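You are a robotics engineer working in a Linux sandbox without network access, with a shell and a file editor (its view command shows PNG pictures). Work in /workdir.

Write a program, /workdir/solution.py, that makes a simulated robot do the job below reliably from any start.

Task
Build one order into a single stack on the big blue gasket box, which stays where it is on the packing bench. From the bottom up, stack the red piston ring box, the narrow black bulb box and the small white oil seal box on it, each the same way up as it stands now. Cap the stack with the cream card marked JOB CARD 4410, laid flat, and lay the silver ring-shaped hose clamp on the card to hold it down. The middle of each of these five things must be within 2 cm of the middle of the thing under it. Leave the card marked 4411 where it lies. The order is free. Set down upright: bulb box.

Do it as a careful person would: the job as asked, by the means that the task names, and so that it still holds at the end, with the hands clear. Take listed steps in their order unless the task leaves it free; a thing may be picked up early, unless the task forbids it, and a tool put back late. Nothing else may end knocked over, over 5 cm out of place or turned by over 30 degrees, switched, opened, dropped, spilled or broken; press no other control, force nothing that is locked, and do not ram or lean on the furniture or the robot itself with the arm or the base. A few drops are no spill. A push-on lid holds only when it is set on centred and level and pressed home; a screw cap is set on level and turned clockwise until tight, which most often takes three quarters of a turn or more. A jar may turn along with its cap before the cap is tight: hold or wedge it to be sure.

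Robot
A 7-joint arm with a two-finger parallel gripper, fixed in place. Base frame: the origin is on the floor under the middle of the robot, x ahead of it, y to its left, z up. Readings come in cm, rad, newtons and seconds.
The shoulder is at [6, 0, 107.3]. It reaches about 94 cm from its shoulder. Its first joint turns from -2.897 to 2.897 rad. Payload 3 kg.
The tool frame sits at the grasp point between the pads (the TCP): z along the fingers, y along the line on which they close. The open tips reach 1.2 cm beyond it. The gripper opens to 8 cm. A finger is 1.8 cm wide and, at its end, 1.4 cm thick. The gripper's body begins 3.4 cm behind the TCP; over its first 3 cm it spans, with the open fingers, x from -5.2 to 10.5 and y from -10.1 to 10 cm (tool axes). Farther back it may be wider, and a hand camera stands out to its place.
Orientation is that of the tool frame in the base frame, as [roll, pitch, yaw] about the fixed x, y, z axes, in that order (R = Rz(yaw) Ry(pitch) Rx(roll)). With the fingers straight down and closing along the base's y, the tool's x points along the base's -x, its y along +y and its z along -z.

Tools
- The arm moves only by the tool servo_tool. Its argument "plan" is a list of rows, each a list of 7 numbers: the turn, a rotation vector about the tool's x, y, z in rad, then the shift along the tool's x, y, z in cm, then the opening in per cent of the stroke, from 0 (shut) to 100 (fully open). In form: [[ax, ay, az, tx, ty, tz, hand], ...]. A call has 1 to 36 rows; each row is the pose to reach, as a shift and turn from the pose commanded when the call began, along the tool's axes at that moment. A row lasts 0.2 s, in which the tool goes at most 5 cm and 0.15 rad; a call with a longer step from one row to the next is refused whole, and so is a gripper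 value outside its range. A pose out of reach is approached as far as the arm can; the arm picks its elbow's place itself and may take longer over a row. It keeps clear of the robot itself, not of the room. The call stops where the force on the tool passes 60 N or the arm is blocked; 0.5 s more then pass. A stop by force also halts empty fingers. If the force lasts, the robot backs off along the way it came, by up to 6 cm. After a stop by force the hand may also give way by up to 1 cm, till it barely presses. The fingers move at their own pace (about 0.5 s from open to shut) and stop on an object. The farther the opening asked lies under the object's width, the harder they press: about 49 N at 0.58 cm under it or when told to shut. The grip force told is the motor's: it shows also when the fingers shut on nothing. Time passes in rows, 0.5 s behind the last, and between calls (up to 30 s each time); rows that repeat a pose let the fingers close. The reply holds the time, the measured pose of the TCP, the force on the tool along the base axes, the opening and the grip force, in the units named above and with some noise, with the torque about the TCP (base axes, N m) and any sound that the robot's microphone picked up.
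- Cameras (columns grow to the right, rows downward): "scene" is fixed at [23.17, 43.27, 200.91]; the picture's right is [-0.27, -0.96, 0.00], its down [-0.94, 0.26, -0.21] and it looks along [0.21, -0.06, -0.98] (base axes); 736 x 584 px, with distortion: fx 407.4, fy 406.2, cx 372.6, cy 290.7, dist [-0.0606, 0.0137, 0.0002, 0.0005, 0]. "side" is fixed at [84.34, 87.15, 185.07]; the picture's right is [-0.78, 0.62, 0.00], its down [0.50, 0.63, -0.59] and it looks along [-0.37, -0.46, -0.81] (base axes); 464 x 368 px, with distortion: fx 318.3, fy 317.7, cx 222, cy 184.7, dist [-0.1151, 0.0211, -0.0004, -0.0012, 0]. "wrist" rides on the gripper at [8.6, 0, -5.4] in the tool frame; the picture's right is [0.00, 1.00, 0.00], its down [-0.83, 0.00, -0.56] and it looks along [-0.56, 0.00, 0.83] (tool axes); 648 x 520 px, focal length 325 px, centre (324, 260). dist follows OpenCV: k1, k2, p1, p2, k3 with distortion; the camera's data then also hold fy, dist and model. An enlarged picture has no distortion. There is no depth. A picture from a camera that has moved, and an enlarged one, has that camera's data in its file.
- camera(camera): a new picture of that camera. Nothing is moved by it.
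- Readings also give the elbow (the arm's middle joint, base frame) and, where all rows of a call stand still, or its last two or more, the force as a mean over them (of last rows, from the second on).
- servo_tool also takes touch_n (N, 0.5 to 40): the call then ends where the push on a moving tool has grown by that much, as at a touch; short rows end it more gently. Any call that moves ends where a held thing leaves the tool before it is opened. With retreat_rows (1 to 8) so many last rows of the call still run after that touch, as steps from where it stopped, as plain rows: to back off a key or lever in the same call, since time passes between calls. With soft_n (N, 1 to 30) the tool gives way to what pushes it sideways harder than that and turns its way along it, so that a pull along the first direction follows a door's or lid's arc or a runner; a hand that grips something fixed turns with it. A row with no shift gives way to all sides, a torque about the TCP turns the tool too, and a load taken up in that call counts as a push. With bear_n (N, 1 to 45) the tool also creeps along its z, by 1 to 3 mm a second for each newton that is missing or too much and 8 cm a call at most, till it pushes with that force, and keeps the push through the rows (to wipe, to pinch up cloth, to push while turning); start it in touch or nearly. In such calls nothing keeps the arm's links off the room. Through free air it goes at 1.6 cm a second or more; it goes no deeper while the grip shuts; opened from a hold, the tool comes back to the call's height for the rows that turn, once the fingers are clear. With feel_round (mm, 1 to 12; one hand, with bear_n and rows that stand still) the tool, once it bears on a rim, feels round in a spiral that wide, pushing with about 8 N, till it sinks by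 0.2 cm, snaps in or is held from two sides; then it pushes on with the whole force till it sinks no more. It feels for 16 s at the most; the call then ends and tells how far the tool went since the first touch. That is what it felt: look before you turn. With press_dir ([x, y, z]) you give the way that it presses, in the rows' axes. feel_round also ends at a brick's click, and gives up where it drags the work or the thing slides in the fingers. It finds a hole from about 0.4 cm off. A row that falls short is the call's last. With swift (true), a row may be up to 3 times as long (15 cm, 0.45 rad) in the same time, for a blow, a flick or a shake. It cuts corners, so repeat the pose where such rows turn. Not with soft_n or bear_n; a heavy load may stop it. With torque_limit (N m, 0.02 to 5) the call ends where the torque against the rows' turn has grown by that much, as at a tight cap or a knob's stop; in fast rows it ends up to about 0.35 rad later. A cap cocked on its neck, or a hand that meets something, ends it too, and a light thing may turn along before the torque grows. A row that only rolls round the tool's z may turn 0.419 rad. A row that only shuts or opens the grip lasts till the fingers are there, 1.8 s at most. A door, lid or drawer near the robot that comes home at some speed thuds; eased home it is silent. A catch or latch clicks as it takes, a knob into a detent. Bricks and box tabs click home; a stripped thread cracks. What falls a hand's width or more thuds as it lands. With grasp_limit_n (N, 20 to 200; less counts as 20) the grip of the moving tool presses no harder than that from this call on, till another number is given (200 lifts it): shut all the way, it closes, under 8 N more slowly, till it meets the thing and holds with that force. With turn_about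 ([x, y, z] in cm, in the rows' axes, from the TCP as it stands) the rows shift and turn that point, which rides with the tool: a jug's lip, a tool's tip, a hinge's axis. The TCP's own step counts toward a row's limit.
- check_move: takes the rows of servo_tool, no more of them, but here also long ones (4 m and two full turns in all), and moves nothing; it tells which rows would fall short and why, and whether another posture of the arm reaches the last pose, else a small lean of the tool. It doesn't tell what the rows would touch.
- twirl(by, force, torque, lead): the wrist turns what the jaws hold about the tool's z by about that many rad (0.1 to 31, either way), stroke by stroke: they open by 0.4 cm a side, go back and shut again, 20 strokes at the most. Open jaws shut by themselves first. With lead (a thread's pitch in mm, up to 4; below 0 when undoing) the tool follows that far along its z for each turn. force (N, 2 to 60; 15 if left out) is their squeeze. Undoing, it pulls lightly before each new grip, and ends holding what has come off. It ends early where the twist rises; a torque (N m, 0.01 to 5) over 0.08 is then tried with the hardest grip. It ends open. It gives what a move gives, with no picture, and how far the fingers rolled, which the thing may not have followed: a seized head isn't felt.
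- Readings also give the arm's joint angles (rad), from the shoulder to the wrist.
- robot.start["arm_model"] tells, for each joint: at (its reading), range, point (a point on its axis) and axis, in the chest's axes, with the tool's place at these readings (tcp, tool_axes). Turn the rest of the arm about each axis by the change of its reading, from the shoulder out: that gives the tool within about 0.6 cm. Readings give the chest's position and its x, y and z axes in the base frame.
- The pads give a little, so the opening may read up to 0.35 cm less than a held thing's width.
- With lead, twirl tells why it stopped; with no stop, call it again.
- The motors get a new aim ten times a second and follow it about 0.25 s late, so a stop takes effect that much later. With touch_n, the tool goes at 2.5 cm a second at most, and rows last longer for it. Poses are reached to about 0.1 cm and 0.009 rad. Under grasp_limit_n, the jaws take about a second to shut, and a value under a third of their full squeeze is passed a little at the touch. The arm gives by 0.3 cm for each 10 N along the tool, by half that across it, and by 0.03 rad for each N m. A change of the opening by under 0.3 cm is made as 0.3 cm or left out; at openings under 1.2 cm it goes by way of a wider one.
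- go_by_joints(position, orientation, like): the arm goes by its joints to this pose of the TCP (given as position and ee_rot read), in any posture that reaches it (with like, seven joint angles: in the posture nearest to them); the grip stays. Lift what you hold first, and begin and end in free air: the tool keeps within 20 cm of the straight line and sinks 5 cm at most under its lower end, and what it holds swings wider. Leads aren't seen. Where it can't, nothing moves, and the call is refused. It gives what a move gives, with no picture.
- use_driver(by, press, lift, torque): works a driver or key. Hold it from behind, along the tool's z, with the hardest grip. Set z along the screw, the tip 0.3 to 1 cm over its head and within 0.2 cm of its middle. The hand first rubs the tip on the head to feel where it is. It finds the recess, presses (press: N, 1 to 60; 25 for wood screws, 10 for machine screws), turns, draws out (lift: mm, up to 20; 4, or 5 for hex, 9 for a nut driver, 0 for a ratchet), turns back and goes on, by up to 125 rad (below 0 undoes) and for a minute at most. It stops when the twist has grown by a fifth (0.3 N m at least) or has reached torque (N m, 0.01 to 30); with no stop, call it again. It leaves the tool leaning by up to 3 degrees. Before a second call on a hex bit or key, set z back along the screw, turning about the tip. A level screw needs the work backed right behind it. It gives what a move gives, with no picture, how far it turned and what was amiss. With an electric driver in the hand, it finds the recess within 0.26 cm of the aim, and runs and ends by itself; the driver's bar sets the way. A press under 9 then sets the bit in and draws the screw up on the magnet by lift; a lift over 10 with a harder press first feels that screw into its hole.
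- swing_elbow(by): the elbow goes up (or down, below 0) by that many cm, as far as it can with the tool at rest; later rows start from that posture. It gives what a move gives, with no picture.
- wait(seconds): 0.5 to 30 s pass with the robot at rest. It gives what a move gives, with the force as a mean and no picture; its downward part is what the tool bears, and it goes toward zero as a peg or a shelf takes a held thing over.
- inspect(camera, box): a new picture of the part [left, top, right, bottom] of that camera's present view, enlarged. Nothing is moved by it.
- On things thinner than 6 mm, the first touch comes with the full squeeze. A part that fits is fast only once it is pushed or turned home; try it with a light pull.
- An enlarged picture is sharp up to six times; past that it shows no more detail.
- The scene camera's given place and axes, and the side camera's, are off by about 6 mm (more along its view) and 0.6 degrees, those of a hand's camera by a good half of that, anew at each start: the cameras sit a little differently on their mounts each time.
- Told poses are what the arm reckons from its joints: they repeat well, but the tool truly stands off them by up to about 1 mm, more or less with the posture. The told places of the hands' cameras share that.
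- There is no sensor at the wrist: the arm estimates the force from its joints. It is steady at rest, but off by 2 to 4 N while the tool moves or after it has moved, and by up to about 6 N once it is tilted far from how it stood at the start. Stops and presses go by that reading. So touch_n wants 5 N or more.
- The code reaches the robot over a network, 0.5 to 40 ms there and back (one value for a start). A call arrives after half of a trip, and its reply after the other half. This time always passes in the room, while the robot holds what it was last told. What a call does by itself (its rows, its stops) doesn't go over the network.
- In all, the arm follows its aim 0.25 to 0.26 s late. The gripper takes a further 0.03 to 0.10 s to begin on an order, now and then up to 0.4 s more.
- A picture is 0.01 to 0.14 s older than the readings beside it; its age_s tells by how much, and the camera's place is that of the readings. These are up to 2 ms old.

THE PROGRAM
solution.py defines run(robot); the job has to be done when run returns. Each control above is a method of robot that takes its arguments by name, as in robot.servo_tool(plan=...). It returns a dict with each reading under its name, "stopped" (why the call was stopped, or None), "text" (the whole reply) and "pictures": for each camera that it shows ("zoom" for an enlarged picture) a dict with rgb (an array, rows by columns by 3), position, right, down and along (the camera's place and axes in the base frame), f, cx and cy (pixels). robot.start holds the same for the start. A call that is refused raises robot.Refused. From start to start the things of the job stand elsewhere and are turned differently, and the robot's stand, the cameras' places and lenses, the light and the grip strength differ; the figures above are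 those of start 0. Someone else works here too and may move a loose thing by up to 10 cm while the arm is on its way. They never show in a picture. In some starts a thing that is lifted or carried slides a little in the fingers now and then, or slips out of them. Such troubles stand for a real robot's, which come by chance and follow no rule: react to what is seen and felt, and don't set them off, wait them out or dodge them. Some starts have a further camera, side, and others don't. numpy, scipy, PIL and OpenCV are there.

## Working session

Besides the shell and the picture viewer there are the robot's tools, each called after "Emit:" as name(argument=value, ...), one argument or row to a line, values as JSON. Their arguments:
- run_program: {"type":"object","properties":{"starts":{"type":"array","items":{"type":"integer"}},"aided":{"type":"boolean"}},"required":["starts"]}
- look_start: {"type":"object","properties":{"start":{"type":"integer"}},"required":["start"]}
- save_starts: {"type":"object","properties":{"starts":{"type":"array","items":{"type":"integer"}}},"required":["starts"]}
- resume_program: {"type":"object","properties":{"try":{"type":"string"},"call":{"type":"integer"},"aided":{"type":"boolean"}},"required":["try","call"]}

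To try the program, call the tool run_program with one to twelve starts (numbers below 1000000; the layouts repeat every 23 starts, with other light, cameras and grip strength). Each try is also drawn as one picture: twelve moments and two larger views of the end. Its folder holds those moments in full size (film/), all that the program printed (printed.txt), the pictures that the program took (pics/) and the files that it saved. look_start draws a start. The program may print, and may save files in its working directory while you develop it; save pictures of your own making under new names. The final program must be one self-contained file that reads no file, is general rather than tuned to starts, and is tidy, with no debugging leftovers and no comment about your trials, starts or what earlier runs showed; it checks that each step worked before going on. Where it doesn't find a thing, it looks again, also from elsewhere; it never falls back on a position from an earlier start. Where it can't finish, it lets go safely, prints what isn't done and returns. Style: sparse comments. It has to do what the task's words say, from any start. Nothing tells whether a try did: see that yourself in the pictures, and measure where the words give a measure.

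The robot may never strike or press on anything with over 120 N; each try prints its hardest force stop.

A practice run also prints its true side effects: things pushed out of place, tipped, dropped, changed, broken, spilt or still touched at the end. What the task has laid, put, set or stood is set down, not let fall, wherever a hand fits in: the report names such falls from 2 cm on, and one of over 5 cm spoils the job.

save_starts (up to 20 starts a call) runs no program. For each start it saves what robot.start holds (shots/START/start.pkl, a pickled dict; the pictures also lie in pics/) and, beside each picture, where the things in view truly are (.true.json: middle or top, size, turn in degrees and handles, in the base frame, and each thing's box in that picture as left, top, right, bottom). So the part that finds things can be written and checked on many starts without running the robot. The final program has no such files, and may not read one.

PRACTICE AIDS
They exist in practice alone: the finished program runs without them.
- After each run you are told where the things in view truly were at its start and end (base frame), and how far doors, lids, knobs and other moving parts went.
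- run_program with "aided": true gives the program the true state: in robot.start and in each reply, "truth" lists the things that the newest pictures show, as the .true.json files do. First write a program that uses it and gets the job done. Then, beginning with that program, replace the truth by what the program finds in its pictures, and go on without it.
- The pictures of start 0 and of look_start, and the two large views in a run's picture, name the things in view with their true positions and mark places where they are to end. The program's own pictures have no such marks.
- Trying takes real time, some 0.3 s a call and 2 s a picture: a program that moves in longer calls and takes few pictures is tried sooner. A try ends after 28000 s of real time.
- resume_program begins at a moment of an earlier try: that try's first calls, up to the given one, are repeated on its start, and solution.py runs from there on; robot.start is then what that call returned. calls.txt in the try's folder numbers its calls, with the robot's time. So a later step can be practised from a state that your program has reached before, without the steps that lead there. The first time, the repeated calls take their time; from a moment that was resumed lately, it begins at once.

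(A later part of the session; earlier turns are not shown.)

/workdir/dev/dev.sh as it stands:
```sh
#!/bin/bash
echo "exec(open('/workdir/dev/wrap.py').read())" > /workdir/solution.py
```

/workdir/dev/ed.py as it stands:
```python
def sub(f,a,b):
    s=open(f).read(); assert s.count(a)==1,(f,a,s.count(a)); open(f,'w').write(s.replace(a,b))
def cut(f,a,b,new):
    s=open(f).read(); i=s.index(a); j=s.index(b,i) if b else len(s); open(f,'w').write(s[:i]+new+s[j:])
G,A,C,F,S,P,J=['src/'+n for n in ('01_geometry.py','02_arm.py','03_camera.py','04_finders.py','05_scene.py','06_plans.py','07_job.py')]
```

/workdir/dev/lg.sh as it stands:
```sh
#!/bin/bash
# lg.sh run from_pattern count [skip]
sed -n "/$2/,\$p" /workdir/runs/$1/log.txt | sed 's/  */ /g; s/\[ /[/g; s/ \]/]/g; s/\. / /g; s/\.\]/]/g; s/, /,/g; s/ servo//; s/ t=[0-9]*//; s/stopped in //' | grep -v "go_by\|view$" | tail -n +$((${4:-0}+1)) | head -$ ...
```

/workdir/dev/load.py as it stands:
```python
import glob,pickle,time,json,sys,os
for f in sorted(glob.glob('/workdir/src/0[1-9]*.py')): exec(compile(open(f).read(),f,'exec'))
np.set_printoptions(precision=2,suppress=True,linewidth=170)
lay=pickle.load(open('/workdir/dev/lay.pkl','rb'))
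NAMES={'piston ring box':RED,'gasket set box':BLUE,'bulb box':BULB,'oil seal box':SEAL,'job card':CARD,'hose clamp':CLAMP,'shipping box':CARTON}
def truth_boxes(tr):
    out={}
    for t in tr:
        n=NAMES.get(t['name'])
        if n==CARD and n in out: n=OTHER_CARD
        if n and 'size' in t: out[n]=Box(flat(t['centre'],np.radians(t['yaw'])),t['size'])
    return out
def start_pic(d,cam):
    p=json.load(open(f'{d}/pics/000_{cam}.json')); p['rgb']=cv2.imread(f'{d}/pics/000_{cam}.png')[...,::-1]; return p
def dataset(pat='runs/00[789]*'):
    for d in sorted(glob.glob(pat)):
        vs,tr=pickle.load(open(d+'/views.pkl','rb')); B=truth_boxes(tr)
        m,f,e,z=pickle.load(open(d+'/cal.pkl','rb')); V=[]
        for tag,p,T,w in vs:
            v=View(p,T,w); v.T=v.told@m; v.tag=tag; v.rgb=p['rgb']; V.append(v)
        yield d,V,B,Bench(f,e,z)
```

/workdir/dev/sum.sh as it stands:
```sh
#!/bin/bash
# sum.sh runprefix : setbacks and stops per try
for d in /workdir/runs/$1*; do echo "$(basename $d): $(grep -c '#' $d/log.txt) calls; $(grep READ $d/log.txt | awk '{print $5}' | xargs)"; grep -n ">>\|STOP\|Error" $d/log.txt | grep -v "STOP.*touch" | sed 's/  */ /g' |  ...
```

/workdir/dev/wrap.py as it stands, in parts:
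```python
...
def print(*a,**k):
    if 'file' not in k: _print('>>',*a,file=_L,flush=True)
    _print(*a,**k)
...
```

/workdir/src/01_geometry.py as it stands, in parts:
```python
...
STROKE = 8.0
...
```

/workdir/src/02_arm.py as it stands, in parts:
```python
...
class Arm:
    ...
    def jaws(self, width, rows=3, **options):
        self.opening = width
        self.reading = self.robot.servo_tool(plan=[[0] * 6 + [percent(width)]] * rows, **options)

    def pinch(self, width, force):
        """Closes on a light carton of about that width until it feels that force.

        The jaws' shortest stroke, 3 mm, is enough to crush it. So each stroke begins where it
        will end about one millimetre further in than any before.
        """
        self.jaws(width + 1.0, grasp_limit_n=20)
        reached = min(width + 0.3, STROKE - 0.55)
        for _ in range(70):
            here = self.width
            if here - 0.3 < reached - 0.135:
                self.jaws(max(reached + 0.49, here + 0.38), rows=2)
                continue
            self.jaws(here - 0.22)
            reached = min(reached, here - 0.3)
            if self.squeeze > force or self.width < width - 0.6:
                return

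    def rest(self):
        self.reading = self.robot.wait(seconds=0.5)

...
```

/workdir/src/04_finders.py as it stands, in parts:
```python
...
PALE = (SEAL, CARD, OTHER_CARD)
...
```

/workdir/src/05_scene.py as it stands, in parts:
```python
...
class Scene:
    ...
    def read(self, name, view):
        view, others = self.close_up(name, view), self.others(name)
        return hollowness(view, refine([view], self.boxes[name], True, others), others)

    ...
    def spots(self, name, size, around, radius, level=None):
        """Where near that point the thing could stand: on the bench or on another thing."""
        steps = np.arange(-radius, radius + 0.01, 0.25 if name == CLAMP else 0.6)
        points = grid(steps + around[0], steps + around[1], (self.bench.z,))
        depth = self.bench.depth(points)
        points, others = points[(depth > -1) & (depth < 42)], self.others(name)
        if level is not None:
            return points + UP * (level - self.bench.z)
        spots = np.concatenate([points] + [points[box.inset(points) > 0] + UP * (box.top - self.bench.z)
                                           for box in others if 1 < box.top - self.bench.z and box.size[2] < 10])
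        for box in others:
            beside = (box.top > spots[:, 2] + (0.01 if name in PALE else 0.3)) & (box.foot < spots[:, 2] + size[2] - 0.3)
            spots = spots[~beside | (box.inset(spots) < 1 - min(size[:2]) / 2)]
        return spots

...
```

Emit:
run_program(
  starts=[71,77,82,86,88,89],
  aided=true,
)

```text
start 71: the program ran to its end; ended at 1113 s after 902 calls; force stops 0; side effects: none; picture: runs/042_start71/film.png
truly, at the start (base frame, cm): piston ring box middle [81.9, 20.8, 90.1], turned -56.0 degrees; gasket set box middle [60.1, 40.1, 90.4], turned 7.0 degrees; bulb box middle [21.3, 69.2, 92.6], turned -168.0 degrees; oil seal box middle [49.6, 62.2, 90.1], turned 107.0 degrees; job card middle [28.8, 76.4, 88.7], turned -42.0 degrees; hose clamp middle [38.1, 70.6, 89.2], turned -44.0 degrees
truly, at the end (base frame, cm): piston ring box middle [60.0, 40.2, 93.6], turned 1.0 degrees; gasket set box middle [60.1, 40.1, 90.4], turned 7.0 degrees; bulb box middle [60.0, 40.2, 99.1], turned -168.0 degrees; oil seal box middle [49.6, 62.2, 90.1], turned 107.0 degrees; job card middle [28.8, 76.4, 88.7], turned -42.0 degrees; hose clamp middle [38.1, 70.6, 89.2], turned -44.0 degrees; shipping box middle [68.1, 70.9, 95.1], turned -42.0 degrees
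truly, parts that move: packing bench top centre drawer slides from 0 (shut) to 400 (open) mm: 0 at the start, 0 to 0 on the way, 0 at the end; label printer print button slides from 0 (shut) to 6 (open) mm: -0 at the start, -0 to -0 on the way, -0 at the end; label printer lid turns from 0 (shut) to 95 (open) degrees: -0 at the start, -0 to -0 on the way, -0 at the end; packing bench middle centre drawer slides from 0 (shut) to 400 (open) mm: 0 at the start, 0 to 0 on the way, 0 at the end; packing bench top left drawer slides from 0 (shut) to 400 (open) mm: 0 at the start, 0 to 0 on the way, 0 at the end; packing bench middle left drawer slides from 0 (shut) to 400 (open) mm: 0 at the start, 0 to 0 on the way, 0 at the end; packing bench bottom centre drawer slides from 0 (shut) to 400 (open) mm: 0 at the start, 0 to 0 on the way, 0 at the end
Trying again: the oil seal box isn't in the hand.
Trying again: the oil seal box isn't in the hand.
Trying again: the oil seal box isn't in the hand.
Trying again: the oil seal box isn't in the hand.
Trying again: the oil seal box isn't in the hand.
Trying again: the oil seal box isn't in the hand.
Trying again: the oil seal box isn't in the hand.
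Trying again: the oil seal box isn't in the hand.
Trying again: the oil seal box isn't in the hand.
Not done: the oil seal box isn't centred on the bulb box.
Not done: the job card 4410 isn't centred on the oil seal box.
Not done: the hose clamp isn't centred on the job card 4410.

start 77: the program ran to its end; ended at 1062 s after 901 calls; force stops 0; side effects: none; picture: runs/042_start77/film.png
truly, at the start (base frame, cm): piston ring box middle [75.5, 10.3, 88.6], turned -174.0 degrees; gasket set box middle [61.0, 23.8, 88.8], turned -117.0 degrees; bulb box middle [50.9, 45.4, 91.1], turned 140.0 degrees; oil seal box middle [29.9, 49.6, 88.6], turned 71.0 degrees; job card middle [36.1, 61.1, 87.1], turned -51.0 degrees; hose clamp middle [41.1, 46.4, 87.7], turned 160.0 degrees
truly, at the end (base frame, cm): piston ring box middle [60.7, 23.8, 92.1], turned 155.0 degrees; gasket set box middle [61.0, 23.8, 88.8], turned -117.0 degrees; bulb box middle [60.7, 23.9, 97.6], turned 140.0 degrees; oil seal box middle [29.9, 49.6, 88.6], turned 71.0 degrees; job card middle [36.1, 61.1, 87.1], turned -51.0 degrees; hose clamp middle [41.1, 46.4, 87.7], turned 160.0 degrees; shipping box middle [74.0, 49.4, 93.6], turned -51.0 degrees; packing bench top centre drawer middle [70.7, 31.2, 74.6], slid to 0.0 (shut 0.0, open 40.0)
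truly, parts that move: label printer print button slides from 0 (shut) to 6 (open) mm: -0 at the start, -0 to -0 on the way, -0 at the end; label printer lid turns from 0 (shut) to 95 (open) degrees: -0 at the start, -0 to -0 on the way, -0 at the end; packing bench top centre drawer slides from 0 (shut) to 400 (open) mm: 0 at the start, 0 to 0 on the way, 0 at the end; packing bench middle centre drawer slides from 0 (shut) to 400 (open) mm: 0 at the start, 0 to 0 on the way, 0 at the end; packing bench bottom centre drawer slides from 0 (shut) to 400 (open) mm: 0 at the start, 0 to 0 on the way, 0 at the end; packing bench top left drawer slides from 0 (shut) to 400 (open) mm: 0 at the start, 0 to 0 on the way, 0 at the end
Trying again: the oil seal box isn't in the hand.
Trying again: the oil seal box isn't in the hand.
Trying again: the oil seal box isn't in the hand.
Trying again: the oil seal box isn't in the hand.
Trying again: the oil seal box isn't in the hand.
Trying again: the oil seal box isn't in the hand.
Trying again: the oil seal box isn't in the hand.
Trying again: the oil seal box isn't in the hand.
Trying again: the oil seal box isn't in the hand.
Not done: the oil seal box isn't centred on the bulb box.
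Not done: the job card 4410 isn't centred on the oil seal box.
Not done: the hose clamp isn't centred on the job card 4410.

start 82: the program ran to its end; ended at 1054 s after 907 calls; force stops 0; side effects: none; picture: runs/042_start82/film.png
truly, at the start (base frame, cm): piston ring box middle [79.1, 11.9, 89.4], turned 37.0 degrees; gasket set box middle [52.3, 30.3, 89.6], turned -38.0 degrees; bulb box middle [22.6, 65.9, 91.9], turned 142.0 degrees; oil seal box middle [32.8, 49.0, 89.4], turned -163.0 degrees; job card middle [17.3, 74.3, 87.9], turned -43.0 degrees; hose clamp middle [29.4, 71.9, 88.5], turned 149.0 degrees
truly, at the end (base frame, cm): piston ring box middle [52.2, 30.2, 92.9], turned 90.0 degrees; gasket set box middle [52.3, 30.3, 89.6], turned -38.0 degrees; bulb box middle [52.1, 30.1, 98.4], turned 142.0 degrees; oil seal box middle [32.8, 49.0, 89.4], turned -163.0 degrees; job card middle [17.3, 74.3, 87.9], turned -43.0 degrees; hose clamp middle [29.4, 71.9, 88.5], turned 149.0 degrees; shipping box middle [56.5, 68.1, 94.4], turned -43.0 degrees
truly, parts that move: packing bench top centre drawer slides from 0 (shut) to 400 (open) mm: 0 at the start, 0 to 0 on the way, 0 at the end; label printer print button slides from 0 (shut) to 6 (open) mm: -0 at the start, -0 to -0 on the way, -0 at the end; label printer lid turns from 0 (shut) to 95 (open) degrees: -0 at the start, -0 to -0 on the way, -0 at the end; packing bench top right drawer slides from 0 (shut) to 400 (open) mm: 0 at the start, 0 to 0 on the way, 0 at the end; parcel scale platform slides from -1 (shut) to 8 (open) mm: -0 at the start, -0 to -0 on the way, -0 at the end; packing bench middle right drawer slides from 0 (shut) to 400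 (open) mm: 0 at the start, 0 to 0 on the way, 0 at the end; packing bench middle centre drawer slides from 0 (shut) to 400 (open) mm: 0 at the start, 0 to 0 on the way, 0 at the end; packing bench top left drawer slides from 0 (shut) to 400 (open) mm: 0 at the start, 0 to 0 on the way, 0 at the end
Trying again: the oil seal box isn't in the hand.
Trying again: the oil seal box isn't in the hand.
Trying again: the oil seal box isn't in the hand.
Trying again: the oil seal box isn't in the hand.
Trying again: the oil seal box isn't in the hand.
Trying again: the oil seal box isn't in the hand.
Trying again: the oil seal box isn't in the hand.
Trying again: the oil seal box isn't in the hand.
Trying again: the oil seal box isn't in the hand.
Not done: the oil seal box isn't centred on the bulb box.
Not done: the job card 4410 isn't centred on the oil seal box.
Not done: the hose clamp isn't centred on the job card 4410.

start 86: the program ran to its end; ended at 1090 s after 902 calls; force stops 0; side effects: none; picture: runs/042_start86/film.png
truly, at the start (base frame, cm): piston ring box middle [66.3, -46.1, 90.2], turned 152.0 degrees; gasket set box middle [67.7, -27.0, 90.5], turned -157.0 degrees; bulb box middle [74.5, 18.8, 92.7], turned 66.0 degrees; oil seal box middle [56.3, 11.5, 90.2], turned 39.0 degrees; job card middle [63.9, 30.2, 88.8], turned -83.0 degrees; hose clamp middle [55.8, 0.4, 89.3], turned -59.0 degrees
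truly, at the end (base frame, cm): piston ring box middle [68.0, -26.9, 93.7], turned 123.0 degrees; gasket set box middle [67.7, -27.0, 90.5], turned -157.0 degrees; bulb box middle [68.1, -26.9, 99.2], turned 65.0 degrees; oil seal box middle [56.3, 11.5, 90.2], turned 39.0 degrees; job card middle [63.9, 30.2, 88.8], turned -83.0 degrees; hose clamp middle [55.8, 0.4, 89.3], turned -59.0 degrees; shipping box middle [89.5, 0.0, 95.2], turned -83.0 degrees
truly, parts that move: label printer print button slides from 0 (shut) to 6 (open) mm: -0 at the start, -0 to -0 on the way, -0 at the end; label printer lid turns from 0 (shut) to 95 (open) degrees: -0 at the start, -0 to -0 on the way, -0 at the end; packing bench top centre drawer slides from 0 (shut) to 400 (open) mm: 0 at the start, 0 to 0 on the way, 0 at the end
Trying again: the oil seal box isn't in the hand.
Trying again: the oil seal box isn't in the hand.
Trying again: the oil seal box isn't in the hand.
Trying again: the oil seal box isn't in the hand.
Trying again: the oil seal box isn't in the hand.
Trying again: the oil seal box isn't in the hand.
Trying again: the oil seal box isn't in the hand.
Trying again: the oil seal box isn't in the hand.
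Trying again: the oil seal box isn't in the hand.
Not done: the oil seal box isn't centred on the bulb box.
Not done: the job card 4410 isn't centred on the oil seal box.
Not done: the hose clamp isn't centred on the job card 4410.

start 88: the program ran to its end; ended at 1063 s after 904 calls; force stops 0; side effects: none; picture: runs/042_start88/film.png
truly, at the start (base frame, cm): piston ring box middle [69.7, 16.9, 90.0], turned 84.0 degrees; gasket set box middle [49.2, 29.2, 90.2], turned -81.0 degrees; bulb box middle [31.6, 67.5, 92.5], turned 5.0 degrees; oil seal box middle [30.1, 40.2, 90.0], turned 114.0 degrees; job card middle [24.2, 62.5, 88.5], turned -45.0 degrees; hose clamp middle [34.1, 57.8, 89.1], turned -19.0 degrees
truly, at the end (base frame, cm): piston ring box middle [49.2, 29.0, 93.5], turned 105.0 degrees; gasket set box middle [49.2, 29.2, 90.2], turned -81.0 degrees; bulb box middle [49.2, 29.0, 99.0], turned 5.0 degrees; oil seal box middle [30.1, 40.2, 90.0], turned 114.0 degrees; job card middle [24.2, 62.5, 88.5], turned -45.0 degrees; hose clamp middle [34.1, 57.8, 89.1], turned -19.0 degrees; shipping box middle [63.1, 54.5, 95.0], turned -45.0 degrees; packing bench top centre drawer middle [61.5, 36.1, 76.0], slid to 0.0 (shut 0.0, open 40.0)
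truly, parts that move: label printer print button slides from 0 (shut) to 6 (open) mm: -0 at the start, -0 to -0 on the way, -0 at the end; label printer lid turns from 0 (shut) to 95 (open) degrees: -0 at the start, -0 to -0 on the way, -0 at the end; packing bench top centre drawer slides from 0 (shut) to 400 (open) mm: 0 at the start, 0 to 0 on the way, 0 at the end; packing bench middle centre drawer slides from 0 (shut) to 400 (open) mm: 0 at the start, 0 to 0 on the way, 0 at the end; packing bench bottom centre drawer slides from 0 (shut) to 400 (open) mm: 0 at the start, 0 to 0 on the way, 0 at the end; packing bench middle left drawer slides from 0 (shut) to 400 (open) mm: 0 at the start, 0 to 0 on the way, 0 at the end
Trying again: the oil seal box isn't in the hand.
Trying again: the oil seal box isn't in the hand.
Trying again: the oil seal box isn't in the hand.
Trying again: the oil seal box isn't in the hand.
Trying again: the oil seal box isn't in the hand.
Trying again: the oil seal box isn't in the hand.
Trying again: the oil seal box isn't in the hand.
Trying again: the oil seal box isn't in the hand.
Trying again: the oil seal box isn't in the hand.
Not done: the oil seal box isn't centred on the bulb box.
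Not done: the job card 4410 isn't centred on the oil seal box.
Not done: the hose clamp isn't centred on the job card 4410.

start 89: the program ran to its end; ended at 1056 s after 906 calls; force stops 0; side effects: none; picture: runs/042_start89/film.png
truly, at the start (base frame, cm): piston ring box middle [78.2, 10.1, 88.9], turned -84.0 degrees; gasket set box middle [59.2, 31.9, 89.2], turned 121.0 degrees; bulb box middle [24.0, 65.4, 91.4], turned -138.0 degrees; oil seal box middle [29.4, 53.4, 88.9], turned -68.0 degrees; job card middle [19.9, 75.0, 87.4], turned -47.0 degrees; hose clamp middle [31.9, 63.7, 88.0], turned -109.0 degrees
truly, at the end (base frame, cm): piston ring box middle [59.3, 31.7, 92.4], turned -69.0 degrees; gasket set box middle [59.2, 31.9, 89.2], turned 121.0 degrees; bulb box middle [59.3, 31.7, 97.9], turned -138.0 degrees; oil seal box middle [29.4, 53.4, 88.9], turned -68.0 degrees; job card middle [19.9, 75.0, 87.4], turned -47.0 degrees; hose clamp middle [31.9, 63.7, 88.0], turned -109.0 degrees; shipping box middle [58.5, 65.7, 93.9], turned -47.0 degrees; label printer print button middle [90.9, 29.4, 97.2], slid to -0.0 (shut 0.0, open 0.6); label printer lid middle [96.5, 43.6, 102.0], turned to -0.0 degrees (shut 0.0, open 95.0)
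truly, parts that move: packing bench top centre drawer slides from 0 (shut) to 400 (open) mm: 0 at the start, 0 to 0 on the way, 0 at the end; label printer print button slides from 0 (shut) to 6 (open) mm: -0 at the start, -0 to -0 on the way, -0 at the end; label printer lid turns from 0 (shut) to 95 (open) degrees: -0 at the start, -0 to -0 on the way, -0 at the end; parcel scale platform slides from -1 (shut) to 8 (open) mm: -0 at the start, -0 to -0 on the way, -0 at the end; packing bench top right drawer slides from 0 (shut) to 400 (open) mm: 0 at the start, 0 to 0 on the way, 0 at the end
Trying again: the oil seal box isn't in the hand.
Trying again: the oil seal box isn't in the hand.
Trying again: the oil seal box isn't in the hand.
Trying again: the oil seal box isn't in the hand.
Trying again: the oil seal box isn't in the hand.
Trying again: the oil seal box isn't in the hand.
Trying again: the oil seal box isn't in the hand.
Trying again: the oil seal box isn't in the hand.
Trying again: the oil seal box isn't in the hand.
Not done: the oil seal box isn't centred on the bulb box.
Not done: the job card 4410 isn't centred on the oil seal box.
Not done: the hose clamp isn't centred on the job card 4410.
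```

```bash
cd /workdir && dev/lg.sh 042_start77 "take oil" 14 | cut -c1-70;  dev/lg.sh 042_start77 "take bulb" 20 | cut -c1-70; dev/sum.sh 042 0
```

```text
take oil seal box
 choose 31 -> 23 cost 0.14 (least 0.00) q [0.33 -0.05 0.77 1.91 0.04 1
 #116 n=8 p=[29.92 49.48 94.49] F=[-1 -1 0] w=7.99 g=0 T[29.9,49.6,88.
last_look oil seal box
 #118 n=2 p=[29.91 49.48 94.49] F=[-1 -1 0] w=7.99 g=0 T[29.9,49.6,88.
 #119 n=13 p=[29.98 49.58 88.7] F=[-0 -0 2] w=7.99 g=0 T[29.9,49.6,88.
 #120 n=3 p=[29.98 49.58 88.71] F=[0 -0 2] w=7.99 g=0 T[29.9,49.6,88.6
 #121 n=3 p=[29.98 49.58 88.71] F=[-0 -0 2] w=7.99 g=0 T[29.9,49.6,88.
 #122 n=3 p=[29.98 49.58 88.71] F=[-0 -0 2] w=7.99 g=0 T[29.9,49.6,88.
 #123 n=3 p=[29.98 49.58 88.71] F=[-0 -0 2] w=7.99 g=0 T[29.9,49.6,88.
 #124 n=3 p=[29.98 49.58 88.71] F=[-0 -0 2] w=7.99 g=0 T[29.9,49.6,88.
 #125 n=3 p=[29.98 49.58 88.71] F=[-0 -0 2] w=7.99 g=0 T[29.9,49.6,88.
 #126 n=3 p=[29.98 49.58 88.71] F=[-0 -0 2] w=7.99 g=0 T[29.9,49.6,88.
 #127 n=3 p=[29.98 49.58 88.71] F=[-0 -0 2] w=7.99 g=0 T[29.9,49.6,88.
take bulb box
 choose 18 -> 16 cost 0.19 (least 0.00) q [0.69 0.25 0.12 1.54 -0.03 1
 #76 n=7 p=[50.89 45.34 99.55] F=[-1 -0 0] w=7.28 g=0 T[50.9,45.4,91.1
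last_look bulb box
 #78 n=2 p=[50.89 45.35 99.53] F=[-1 -0 1] w=7.28 g=0 T[50.9,45.4,91.1
 #79 n=15 p=[50.91 45.31 92.86] F=[0 -0 1] w=7.28 g=0 T[50.9,45.4,91.1
 #80 n=3 p=[50.91 45.31 92.87] F=[0 0 1] w=6.09 g=0 T[50.9,45.4,91.1] 
 #81 n=3 p=[50.92 45.31 92.87] F=[0 -0 1] w=5.80 g=0 T[50.9,45.4,91.1]
 #82 n=3 p=[50.91 45.31 92.87] F=[0 -0 1] w=5.49 g=0 T[50.9,45.4,91.1]
 #83 n=2 p=[50.92 45.31 92.87] F=[0 -0 1] w=5.89 g=0 T[50.9,45.4,91.1]
 #84 n=3 p=[50.91 45.31 92.87] F=[0 -0 1] w=5.59 g=0 T[50.9,45.4,91.1]
 #85 n=3 p=[50.91 45.31 92.87] F=[0 -0 1] w=5.29 g=0 T[50.9,45.4,91.1]
 #86 n=2 p=[50.91 45.31 92.87] F=[0 -0 1] w=5.80 g=0 T[50.9,45.4,91.1]
 #87 n=3 p=[50.91 45.31 92.87] F=[0 -0 1] w=5.49 g=0 T[50.9,45.4,91.1]
 #88 n=3 p=[50.91 45.31 92.87] F=[0 0 1] w=5.19 g=0 T[50.9,45.4,91.1] 
 #89 n=2 p=[50.91 45.31 92.87] F=[0 -0 1] w=5.68 g=0 T[50.9,45.4,91.1]
 #90 n=3 p=[50.91 45.31 92.87] F=[0 -0 1] w=5.39 g=0 T[50.9,45.4,91.1]
 #91 n=3 p=[50.91 45.31 92.87] F=[0 0 1] w=5.10 g=0 T[50.9,45.4,91.1] 
 #92 n=2 p=[50.91 45.31 92.87] F=[0 -0 1] w=5.60 g=0 T[50.9,45.4,91.1]
 #93 n=3 p=[50.91 45.31 92.87] F=[0 0 1] w=5.31 g=0 T[50.9,45.4,91.1] 
042_start71: 827 calls; 0.87
042_start77: 826 calls; 0.8
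042_start82: 829 calls; 0.0 0.0
042_start86: 824 calls; 0.0 0.0
042_start88: 826 calls; 0.0 0.0
042_start89: 828 calls; 0.01 0.01
```

```bash
cd /workdir && dev/lg.sh 039_start77 "take oil" 16 5 | cut -c1-60; grep READ runs/042*/log.txt; ls runs/042_start82/pics | head -20; grep -n "servo" runs/039_start77/calls.txt | sed -n 75,100p | cut -c1-140
```

```text
 #105 n=13 p=[29.91 49.58 88.74] F=[-0 -0 1] w=7.99 g=0 T[29
 #106 n=3 p=[29.91 49.58 88.76] F=[-0 -0 1] w=7.99 g=0 T[29.
 #107 n=2 p=[29.91 49.58 88.75] F=[-0 -0 1] w=7.59 g=0 T[29.
 #108 n=3 p=[29.92 49.58 88.75] F=[-0 -0 1] w=7.29 g=0 T[29.
 #109 n=2 p=[29.91 49.58 88.75] F=[-0 -0 1] w=7.78 g=0 T[29.
 #110 n=2 p=[29.91 49.58 88.75] F=[-0 -0 1] w=7.49 g=0 T[29.
 #111 n=3 p=[29.92 49.58 88.75] F=[-0 -0 1] w=7.20 g=0 T[29.
 #112 n=2 p=[29.92 49.58 88.75] F=[-0 0 1] w=7.69 g=0 T[29.9
 #113 n=2 p=[29.92 49.58 88.75] F=[-0 -0 1] w=7.39 g=0 T[29.
 #114 n=3 p=[29.92 49.58 88.75] F=[-0 0 1] w=7.08 g=0 T[29.9
 #115 n=2 p=[29.91 49.58 88.75] F=[-0 -0 1] w=7.59 g=0 T[29.
 #116 n=2 p=[29.91 49.58 88.75] F=[-0 -0 1] w=7.29 g=0 T[29.
 #117 n=3 p=[29.92 49.59 88.76] F=[-0 0 1] w=7.01 g=0 T[29.9
 #118 n=2 p=[29.91 49.58 88.75] F=[-0 -0 1] w=7.50 g=0 T[29.
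 #119 n=2 p=[29.91 49.58 88.75] F=[-0 -0 1] w=7.21 g=0 T[29.
 #120 n=3 p=[29.92 49.58 88.75] F=[-0 -0 1] w=6.99 g=3 T[29.
runs/042_start71/log.txt:   READ job card 4410 0.87 [28.86 76.41 88.63] [28.8, 76.4, 88.7]
runs/042_start77/log.txt:   READ job card 4410 0.8 [36.09 61.   87.04] [36.1, 61.1, 87.1]
runs/042_start82/log.txt:   READ job card 4410 0.0 [ 4.95 85.92 87.95] [17.3, 74.3, 87.9]
runs/042_start82/log.txt:   READ job card 4411 0.0 [ 4.96 85.92 87.95] [17.3, 74.3, 87.9]
runs/042_start86/log.txt:   READ job card 4410 0.0 [61.78 47.   88.76] [63.9, 30.2, 88.8]
runs/042_start86/log.txt:   READ job card 4411 0.0 [61.78 47.   88.76] [63.9, 30.2, 88.8]
runs/042_start88/log.txt:   READ job card 4410 0.0 [12.31 74.66 88.61] [24.2, 62.5, 88.5]
runs/042_start88/log.txt:   READ job card 4411 0.0 [12.31 74.66 88.61] [24.2, 62.5, 88.5]
runs/042_start89/log.txt:   READ job card 4410 0.01 [ 8.34 87.48 87.4 ] [19.9, 75.0, 87.4]
runs/042_start89/log.txt:   READ job card 4411 0.01 [ 8.34 87.48 87.4 ] [19.9, 75.0, 87.4]
000_scene.json
000_scene.png
000_side.json
000_side.png
000_wrist.json
000_wrist.png
005_wrist.json
005_wrist.png
010_wrist.json
010_wrist.png
015_wrist.json
015_wrist.png
020_wrist.json
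020_wrist.png
024_wrist.json
024_wrist.png
029_wrist.json
029_wrist.png
034_wrist.json
034_wrist.png
148:148 260.1 s servo_tool
155:155 269.1 s servo_tool
157:157 270.8 s servo_tool
158:158 273.7 s servo_tool
159:159 276.4 s servo_tool
161:161 279.0 s servo_tool
162:162 284.7 s servo_tool
163:163 285.6 s servo_tool
165:165 288.6 s servo_tool
166:166 290.3 s servo_tool
167:167 292.6 s servo_tool
168:168 294.7 s servo_tool
179:179 306.3 s servo_tool
181:181 307.2 s servo_tool
182:182 309.8 s servo_tool
183:183 312.3 s servo_tool
185:185 313.9 s servo_tool
186:186 318.6 s servo_tool
188:188 322.8 s servo_tool
189:189 324.5 s servo_tool
190:190 326.4 s servo_tool
191:191 327.7 s servo_tool
```

```bash
cd /workdir && cat > /tmp/e.py <<'E'
exec(open('dev/ed.py').read())
sub(A,'self.jaws(here - 0.22)','self.jaws(min(here - 0.22, STROKE - 0.4))')
cut(S,'            beside = (box.top','            spots = spots[~beside','''            z = spots[:, 2]
            beside = np.minimum(box.top, z + size[2]) - np.maximum(box.foot, z) > 0.3
            if name in PALE and box.height < 0.3:
                beside = np.abs(box.foot - z) < 0.3
''')
E
python /tmp/e.py
```

```text
(no output)
```

Emit:
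run_program(
  starts=[82,86],
  aided=true,
)

```text
start 82: the program ran to its end; ended at 1001 s after 907 calls; force stops 0; side effects: none; picture: runs/043_start82/film.png
truly, at the start (base frame, cm): piston ring box middle [79.1, 11.9, 89.4], turned 37.0 degrees; gasket set box middle [52.3, 30.3, 89.6], turned -38.0 degrees; bulb box middle [22.6, 65.9, 91.9], turned 142.0 degrees; oil seal box middle [32.8, 49.0, 89.4], turned -163.0 degrees; job card middle [17.3, 74.3, 87.9], turned -43.0 degrees; hose clamp middle [29.4, 71.9, 88.5], turned 149.0 degrees
truly, at the end (base frame, cm): piston ring box middle [52.2, 30.0, 92.9], turned 90.0 degrees; gasket set box middle [52.3, 30.3, 89.6], turned -38.0 degrees; bulb box middle [52.2, 30.0, 98.4], turned 96.0 degrees; oil seal box middle [32.8, 49.0, 89.4], turned -163.0 degrees; job card middle [17.3, 74.3, 87.9], turned -43.0 degrees; hose clamp middle [29.4, 71.9, 88.5], turned 149.0 degrees; shipping box middle [56.5, 68.1, 94.4], turned -43.0 degrees
truly, parts that move: packing bench top centre drawer slides from 0 (shut) to 400 (open) mm: 0 at the start, 0 to 0 on the way, 0 at the end; label printer print button slides from 0 (shut) to 6 (open) mm: -0 at the start, -0 to -0 on the way, -0 at the end; label printer lid turns from 0 (shut) to 95 (open) degrees: -0 at the start, -0 to -0 on the way, -0 at the end; packing bench top right drawer slides from 0 (shut) to 400 (open) mm: 0 at the start, 0 to 0 on the way, 0 at the end; parcel scale platform slides from -1 (shut) to 8 (open) mm: -0 at the start, -0 to -0 on the way, -0 at the end; packing bench middle right drawer slides from 0 (shut) to 400 (open) mm: 0 at the start, 0 to 0 on the way, 0 at the end; packing bench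 middle centre drawer slides from 0 (shut) to 400 (open) mm: 0 at the start, 0 to 0 on the way, 0 at the end; packing bench top left drawer slides from 0 (shut) to 400 (open) mm: 0 at the start, 0 to 0 on the way, 0 at the end
Trying again: the oil seal box isn't in the hand.
Trying again: the oil seal box isn't in the hand.
Trying again: the oil seal box isn't in the hand.
Trying again: the oil seal box isn't in the hand.
Trying again: the oil seal box isn't in the hand.
Trying again: the oil seal box isn't in the hand.
Trying again: the oil seal box isn't in the hand.
Trying again: the oil seal box isn't in the hand.
Trying again: the oil seal box isn't in the hand.
Not done: the oil seal box isn't centred on the bulb box.
Not done: the job card 4410 isn't centred on the oil seal box.
Not done: the hose clamp isn't centred on the job card 4410.

start 86: the program ran to its end; ended at 1032 s after 902 calls; force stops 0; side effects: none; picture: runs/043_start86/film.png
truly, at the start (base frame, cm): piston ring box middle [66.3, -46.1, 90.2], turned 152.0 degrees; gasket set box middle [67.7, -27.0, 90.5], turned -157.0 degrees; bulb box middle [74.5, 18.8, 92.7], turned 66.0 degrees; oil seal box middle [56.3, 11.5, 90.2], turned 39.0 degrees; job card middle [63.9, 30.2, 88.8], turned -83.0 degrees; hose clamp middle [55.8, 0.4, 89.3], turned -59.0 degrees
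truly, at the end (base frame, cm): piston ring box middle [68.3, -26.8, 93.7], turned 122.0 degrees; gasket set box middle [67.7, -27.0, 90.5], turned -157.0 degrees; bulb box middle [68.4, -26.7, 99.2], turned 66.0 degrees; oil seal box middle [56.3, 11.5, 90.2], turned 39.0 degrees; job card middle [63.9, 30.2, 88.8], turned -83.0 degrees; hose clamp middle [55.8, 0.4, 89.3], turned -59.0 degrees; shipping box middle [89.5, 0.0, 95.2], turned -83.0 degrees
truly, parts that move: label printer print button slides from 0 (shut) to 6 (open) mm: -0 at the start, -0 to -0 on the way, -0 at the end; label printer lid turns from 0 (shut) to 95 (open) degrees: -0 at the start, -0 to -0 on the way, -0 at the end; packing bench top centre drawer slides from 0 (shut) to 400 (open) mm: 0 at the start, 0 to 0 on the way, 0 at the end
Trying again: the oil seal box isn't in the hand.
Trying again: the oil seal box isn't in the hand.
Trying again: the oil seal box isn't in the hand.
Trying again: the oil seal box isn't in the hand.
Trying again: the oil seal box isn't in the hand.
Trying again: the oil seal box isn't in the hand.
Trying again: the oil seal box isn't in the hand.
Trying again: the oil seal box isn't in the hand.
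Trying again: the oil seal box isn't in the hand.
Not done: the oil seal box isn't centred on the bulb box.
Not done: the job card 4410 isn't centred on the oil seal box.
Not done: the hose clamp isn't centred on the job card 4410.
```

```bash
cd /workdir && for r in 82 86; do dev/lg.sh 043_start$r "take oil" 30 | grep -o "^ #[0-9]*\|w=[0-9.]* g=[0-9]*" | xargs | cut -c1-400; done; dev/sum.sh 043 0
```

```text
#122 w=8.00 g=0 #124 w=8.00 g=0 #125 w=8.00 g=0 #126 w=8.00 g=0 #127 w=7.60 g=0 #128 w=8.00 g=0 #129 w=7.60 g=0 #130 w=8.00 g=0 #131 w=7.60 g=0 #132 w=8.00 g=0 #133 w=7.60 g=0 #134 w=8.00 g=0 #135 w=7.60 g=0 #136 w=8.00 g=0 #137 w=7.60 g=0 #138 w=8.00 g=0 #139 w=7.60 g=0 #140 w=8.00 g=0 #141 w=7.60 g=0 #142 w=8.00 g=0 #143 w=7.60 g=0 #144 w=8.00 g=0 #145 w=7.60 g=0 #146 w=8.00 g=0 #147 w=7.60 g=0 
#117 w=7.96 g=0 #119 w=7.96 g=0 #120 w=7.96 g=0 #121 w=7.96 g=0 #122 w=7.55 g=0 #123 w=7.96 g=0 #124 w=7.55 g=0 #125 w=7.96 g=0 #126 w=7.55 g=0 #127 w=7.96 g=0 #128 w=7.55 g=0 #129 w=7.96 g=0 #130 w=7.55 g=0 #131 w=7.96 g=0 #132 w=7.55 g=0 #133 w=7.96 g=0 #134 w=7.55 g=0 #135 w=7.96 g=0 #136 w=7.55 g=0 #137 w=7.96 g=0 #138 w=7.55 g=0 #139 w=7.96 g=0 #140 w=7.55 g=0 #141 w=7.96 g=0 #142 w=7.55 g=0 
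043_start82: 829 calls; -0.0 0.89
043_start86: 824 calls; 0.0 0.89
```

```bash
cd /workdir && cat > /tmp/e.py <<'E'
exec(open('dev/ed.py').read())
cut(A,'        self.jaws(width + 1.0','    def rest','''        self.jaws(min(width + 1.0, STROKE - 0.4), grasp_limit_n=20)
        reached = min(width + 0.3, STROKE - 0.7)
        for _ in range(70):
            here = self.width
            if here - 0.3 < reached - 0.125:
                self.jaws(max(reached + 0.49, here + 0.38), rows=2)
                reached -= 0.01
                continue
            self.jaws(here - 0.24)
            reached = min(reached, here - 0.3)
            if self.squeeze > force or self.width < width - 0.6:
                return

''')
E
python /tmp/e.py; cat > dev/t32.py <<'E'
exec(open('/workdir/dev/load.py').read())
rng=np.random.default_rng(0)
class Sim(Arm):
    def __init__(s,W,w): s.W=W; s.w=w; s.b=rng.uniform(-.05,.05); s.k=rng.uniform(.27,.32); s.n=0; s.jaws(w)
    def jaws(s,a,rows=3,**k):
        a=min(a,8); d=a-s.w; s.n+=1
        if abs(d)>(.25 if s.w>7.95 else .18): s.w=min(8,s.w+(-max(s.k,-d) if d<0 else max(3,round(d/(s.k/3)))*s.k/3))
        s.reading=dict(width=max(s.w,s.W-.03)+s.b+rng.normal(0,.008),grasp_force=max(0,s.W-s.w)*60)
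for W in (4,5,7):
    R=[]
    for _ in range(2000):
        s=Sim(W,min(8,W+2.4)); s.pinch(W+.2+rng.uniform(-.25,.1),1.8); R.append((s.n,s.squeeze))
    print(W,np.percentile(R,[0,50,99,100],axis=0).T)
E
python dev/t32.py; for r in 042_start71 042_start77 042_start82 042_start86 042_start88 042_start89; do dev/lg.sh $r "take bulb" 60 | sed '/carry/q' | grep -o "w=[0-9.]* g=[0-9]*" | tail -12| xargs | sed 's/w=//g; s/ g=0//g'; done
```

```text
4 [[11.   22.   55.   72.  ]
 [ 0.    4.93 12.08 14.51]]
5 [[11.   21.   55.   72.  ]
 [ 0.    4.84 13.02 14.37]]
7 [[12.   15.   43.   47.  ]
 [ 1.8   4.84 12.82 14.39]]
4.80 4.52 4.21 4.72 4.41 4.10 4.60 4.33 4.02 4.52 4.21 3.98 g=4
5.80 5.49 5.19 5.68 5.39 5.10 5.60 5.31 5.01 g=1 5.52 5.21 4.98 g=3
4.79 4.49 4.19 4.68 4.38 4.08 4.58 4.28 4.02 g=1 4.51 4.21 4.00 g=2
5.81 5.51 5.22 5.70 5.40 5.11 5.62 5.33 5.00 5.51 5.22 4.96 g=3
4.81 4.51 4.21 4.69 4.39 4.09 4.60 4.30 4.00 4.51 4.21 4.00 g=2
5.78 5.47 5.17 5.67 5.38 5.08 5.58 5.28 5.00 5.50 5.20 5.00 g=3
```

Emit:
run_program(
  starts=[82,86],
  aided=true,
)

```text
start 82: the program ran to its end; ended at 1066 s after 910 calls; force stops 0; side effects: none; picture: runs/044_start82/film.png
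truly, at the start (base frame, cm): piston ring box middle [79.1, 11.9, 89.4], turned 37.0 degrees; gasket set box middle [52.3, 30.3, 89.6], turned -38.0 degrees; bulb box middle [22.6, 65.9, 91.9], turned 142.0 degrees; oil seal box middle [32.8, 49.0, 89.4], turned -163.0 degrees; job card middle [17.3, 74.3, 87.9], turned -43.0 degrees; hose clamp middle [29.4, 71.9, 88.5], turned 149.0 degrees
truly, at the end (base frame, cm): piston ring box middle [52.0, 29.5, 92.9], turned 91.0 degrees; gasket set box middle [52.3, 30.3, 89.6], turned -38.0 degrees; bulb box middle [52.1, 29.5, 98.4], turned 97.0 degrees; oil seal box middle [32.8, 49.0, 89.4], turned -163.0 degrees; job card middle [17.3, 74.3, 87.9], turned -43.0 degrees; hose clamp middle [29.4, 71.9, 88.5], turned 149.0 degrees; shipping box middle [56.5, 68.1, 94.4], turned -43.0 degrees; label printer print button middle [91.7, 34.5, 97.7], slid to -0.0 (shut 0.0, open 0.6)
truly, parts that move: packing bench top centre drawer slides from 0 (shut) to 400 (open) mm: 0 at the start, 0 to 0 on the way, 0 at the end; label printer print button slides from 0 (shut) to 6 (open) mm: -0 at the start, -0 to -0 on the way, -0 at the end; label printer lid turns from 0 (shut) to 95 (open) degrees: -0 at the start, -0 to -0 on the way, -0 at the end; packing bench top right drawer slides from 0 (shut) to 400 (open) mm: 0 at the start, 0 to 0 on the way, 0 at the end; packing bench middle right drawer slides from 0 (shut) to 400 (open) mm: 0 at the start, 0 to 0 on the way, 0 at the end; parcel scale platform slides from -1 (shut) to 8 (open) mm: -0 at the start, -0 to -0 on the way, -0 at the end; packing bench middle centre drawer slides from 0 (shut) to 400 (open) mm: 0 at the start, 0 to 0 on the way, 0 at the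 end; packing bench top left drawer slides from 0 (shut) to 400 (open) mm: 0 at the start, 0 to 0 on the way, 0 at the end
Trying again: the oil seal box isn't in the hand.
Trying again: the oil seal box isn't in the hand.
Trying again: the oil seal box isn't in the hand.
Trying again: the oil seal box isn't in the hand.
Trying again: the oil seal box isn't in the hand.
Trying again: the oil seal box isn't in the hand.
Trying again: the oil seal box isn't in the hand.
Trying again: the oil seal box isn't in the hand.
Trying again: the oil seal box isn't in the hand.
Not done: the oil seal box isn't centred on the bulb box.
Not done: the job card 4410 isn't centred on the oil seal box.
Not done: the hose clamp isn't centred on the job card 4410.

start 86: the program ran to its end; ended at 1091 s after 902 calls; force stops 0; side effects: none; picture: runs/044_start86/film.png
truly, at the start (base frame, cm): piston ring box middle [66.3, -46.1, 90.2], turned 152.0 degrees; gasket set box middle [67.7, -27.0, 90.5], turned -157.0 degrees; bulb box middle [74.5, 18.8, 92.7], turned 66.0 degrees; oil seal box middle [56.3, 11.5, 90.2], turned 39.0 degrees; job card middle [63.9, 30.2, 88.8], turned -83.0 degrees; hose clamp middle [55.8, 0.4, 89.3], turned -59.0 degrees
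truly, at the end (base frame, cm): piston ring box middle [68.0, -26.9, 93.7], turned 123.0 degrees; gasket set box middle [67.7, -27.0, 90.5], turned -157.0 degrees; bulb box middle [68.1, -26.9, 99.2], turned 65.0 degrees; oil seal box middle [56.3, 11.5, 90.2], turned 39.0 degrees; job card middle [63.9, 30.2, 88.8], turned -83.0 degrees; hose clamp middle [55.8, 0.4, 89.3], turned -59.0 degrees; shipping box middle [89.5, 0.0, 95.2], turned -83.0 degrees
truly, parts that move: label printer print button slides from 0 (shut) to 6 (open) mm: -0 at the start, -0 to -0 on the way, -0 at the end; label printer lid turns from 0 (shut) to 95 (open) degrees: -0 at the start, -0 to -0 on the way, -0 at the end; packing bench top centre drawer slides from 0 (shut) to 400 (open) mm: 0 at the start, 0 to 0 on the way, 0 at the end
Trying again: the oil seal box isn't in the hand.
Trying again: the oil seal box isn't in the hand.
Trying again: the oil seal box isn't in the hand.
Trying again: the oil seal box isn't in the hand.
Trying again: the oil seal box isn't in the hand.
Trying again: the oil seal box isn't in the hand.
Trying again: the oil seal box isn't in the hand.
Trying again: the oil seal box isn't in the hand.
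Trying again: the oil seal box isn't in the hand.
Not done: the oil seal box isn't centred on the bulb box.
Not done: the job card 4410 isn't centred on the oil seal box.
Not done: the hose clamp isn't centred on the job card 4410.
```

```bash
cd /workdir && for r in 82 86; do dev/lg.sh 044_start$r "take oil" 20 | grep -o "^ #[0-9]*\|w=[0-9.]* g=[0-9]*" | xargs | cut -c1-400; done; sed -n 128,150p runs/044_start82/calls.txt | xargs; cat dev/exp.py | head -40
```

```text
#125 w=8.00 g=0 #127 w=8.00 g=0 #128 w=8.00 g=0 #129 w=7.60 g=0 #130 w=7.30 g=0 #131 w=7.80 g=0 #132 w=7.80 g=0 #133 w=7.80 g=0 #134 w=7.80 g=0 #135 w=7.80 g=0 #136 w=7.80 g=0 #137 w=7.80 g=0 #138 w=7.80 g=0 #139 w=7.80 g=0 #140 w=7.80 g=0 #141 w=7.80 g=0 #142 w=7.80 g=0
#117 w=7.96 g=0 #119 w=7.96 g=0 #120 w=7.96 g=0 #121 w=7.55 g=0 #122 w=7.25 g=0 #123 w=7.77 g=0 #124 w=7.77 g=0 #125 w=7.77 g=0 #126 w=7.77 g=0 #127 w=7.77 g=0 #128 w=7.77 g=0 #129 w=7.77 g=0 #130 w=7.77 g=0 #131 w=7.77 g=0 #132 w=7.77 g=0 #133 w=7.77 g=0 #134 w=7.77 g=0
128 194.4 s servo_tool 129 195.5 s servo_tool 130 196.6 s servo_tool 131 197.5 s servo_tool 132 198.6 s servo_tool 133 199.7 s servo_tool 134 200.8 s servo_tool 135 201.9 s servo_tool 136 203.0 s servo_tool 137 204.1 s servo_tool 138 205.2 s servo_tool 139 206.3 s servo_tool 140 207.4 s servo_tool 141 208.5 s servo_tool 142 209.6 s servo_tool 143 210.7 s servo_tool 144 211.8 s servo_tool 145 212.9 s servo_tool 146 214.0 s servo_tool 147 215.1 s servo_tool 148 216.2 s servo_tool 149 217.3 s servo_tool 150 218.4 s servo_tool
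import glob,warnings
warnings.filterwarnings('ignore')
for _f in sorted(glob.glob('/workdir/src/0[1-6]*.py')): exec(compile(open(_f).read(),_f,'exec'))
np.set_printoptions(precision=2,suppress=True,linewidth=200)
def tru(robot,name):
    for cam in ('wrist','scene'):
        for t in robot.camera(camera=cam)['truth']:
            if t['name']==name: return t
def tb(robot,name):
    t=tru(robot,name); b=Box(flat(t['centre'],np.radians(t['yaw'])),t['size']); b.tilt=t['tilt']; return b
```

```bash
cd /workdir && cat > solution.py <<'E'
exec(open('/workdir/dev/exp.py').read())
def run(robot):
    a=Arm(robot); a.jaws(6,grasp_limit_n=20)
    for s in (8,7.9,7.8,7.7,7.6,7.4,5):
        o=[]
        for d in (.2,.24,.27,.29,.31,.33,.36):
            a.jaws(s-.7); a.jaws(s); h=a.width; a.jaws(h-d); o.append(f'{d}:{h-a.width:.2f}')
        print(s,h,*o)
E
```

```text
(no output)
```

Emit:
run_program(
  starts=[82,86],
  aided=true,
)

```text
start 82: the program ran to its end; ended at 175 s after 148 calls; force stops 0; side effects: none; picture: runs/045_start82/film.png
truly, at the start (base frame, cm): piston ring box middle [79.1, 11.9, 89.4], turned 37.0 degrees; gasket set box middle [52.3, 30.3, 89.6], turned -38.0 degrees; bulb box middle [22.6, 65.9, 91.9], turned 142.0 degrees; oil seal box middle [32.8, 49.0, 89.4], turned -163.0 degrees; job card middle [17.3, 74.3, 87.9], turned -43.0 degrees; hose clamp middle [29.4, 71.9, 88.5], turned 149.0 degrees
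truly, at the end (base frame, cm): piston ring box middle [79.1, 11.9, 89.4], turned 37.0 degrees; gasket set box middle [52.3, 30.3, 89.6], turned -38.0 degrees; bulb box middle [22.6, 65.9, 91.9], turned 142.0 degrees; oil seal box middle [32.8, 49.0, 89.4], turned -163.0 degrees; job card middle [17.3, 74.3, 87.9], turned -43.0 degrees; hose clamp middle [29.4, 71.9, 88.5], turned 149.0 degrees
8 8.0 0.2:0.00 0.24:0.00 0.27:0.30 0.29:0.30 0.31:0.30 0.33:0.30 0.36:0.40
7.9 7.9 0.2:0.00 0.24:0.00 0.27:0.30 0.29:0.30 0.31:0.30 0.33:0.30 0.36:0.40
7.8 7.8 0.2:0.00 0.24:0.00 0.27:0.30 0.29:0.30 0.31:0.30 0.33:0.30 0.36:0.40
7.7 7.7 0.2:0.30 0.24:0.30 0.27:0.30 0.29:0.30 0.31:0.30 0.33:0.30 0.36:0.40
7.6 7.6 0.2:0.30 0.24:0.30 0.27:0.30 0.29:0.30 0.31:0.30 0.33:0.30 0.36:0.40
7.4 7.4 0.2:0.30 0.24:0.30 0.27:0.30 0.29:0.30 0.31:0.30 0.33:0.30 0.36:0.40
5 4.99 0.2:0.30 0.24:0.30 0.27:0.30 0.29:0.30 0.31:0.30 0.33:0.30 0.36:0.39

start 86: the program ran to its end; ended at 180 s after 148 calls; force stops 0; side effects: none; picture: runs/045_start86/film.png
truly, at the start (base frame, cm): piston ring box middle [66.3, -46.1, 90.2], turned 152.0 degrees; gasket set box middle [67.7, -27.0, 90.5], turned -157.0 degrees; bulb box middle [74.5, 18.8, 92.7], turned 66.0 degrees; oil seal box middle [56.3, 11.5, 90.2], turned 39.0 degrees; job card middle [63.9, 30.2, 88.8], turned -83.0 degrees; hose clamp middle [55.8, 0.4, 89.3], turned -59.0 degrees
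truly, at the end (base frame, cm): piston ring box middle [66.3, -46.1, 90.2], turned 152.0 degrees; gasket set box middle [67.7, -27.0, 90.5], turned -157.0 degrees; bulb box middle [74.5, 18.8, 92.7], turned 66.0 degrees; oil seal box middle [56.3, 11.5, 90.2], turned 39.0 degrees; job card middle [63.9, 30.2, 88.8], turned -83.0 degrees; hose clamp middle [55.8, 0.4, 89.3], turned -59.0 degrees
8 7.99 0.2:0.00 0.24:0.00 0.27:0.29 0.29:0.29 0.31:0.29 0.33:0.29 0.36:0.41
7.9 7.92 0.2:0.00 0.24:0.00 0.27:0.00 0.29:0.34 0.31:0.34 0.33:0.34 0.36:0.34
7.8 7.81 0.2:0.00 0.24:0.00 0.27:0.30 0.29:0.30 0.31:0.30 0.33:0.30 0.36:0.41
7.7 7.7 0.2:0.00 0.24:0.00 0.27:0.30 0.29:0.30 0.31:0.30 0.33:0.30 0.36:0.41
7.6 7.58 0.2:0.29 0.24:0.29 0.27:0.29 0.29:0.29 0.31:0.29 0.33:0.36 0.36:0.29
7.4 7.36 0.2:0.30 0.24:0.30 0.27:0.29 0.29:0.29 0.31:0.29 0.33:0.29 0.36:0.40
5 5.0 0.2:0.34 0.24:0.34 0.27:0.34 0.29:0.34 0.31:0.34 0.33:0.34 0.36:0.34
```

```bash
cd /workdir && sed -i 's/self.jaws(here - 0.24)/self.jaws(here - (0.29 if here > STROKE - 0.4 else 0.24))/' src/02_arm.py && sed -i 's/self.jaws(here - (0.29 if here > STROKE - 0.4 else 0.24))/self.jaws(here - 0.28)/' src/02_arm.py && dev/dev.sh
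```

```text
(no output)
```

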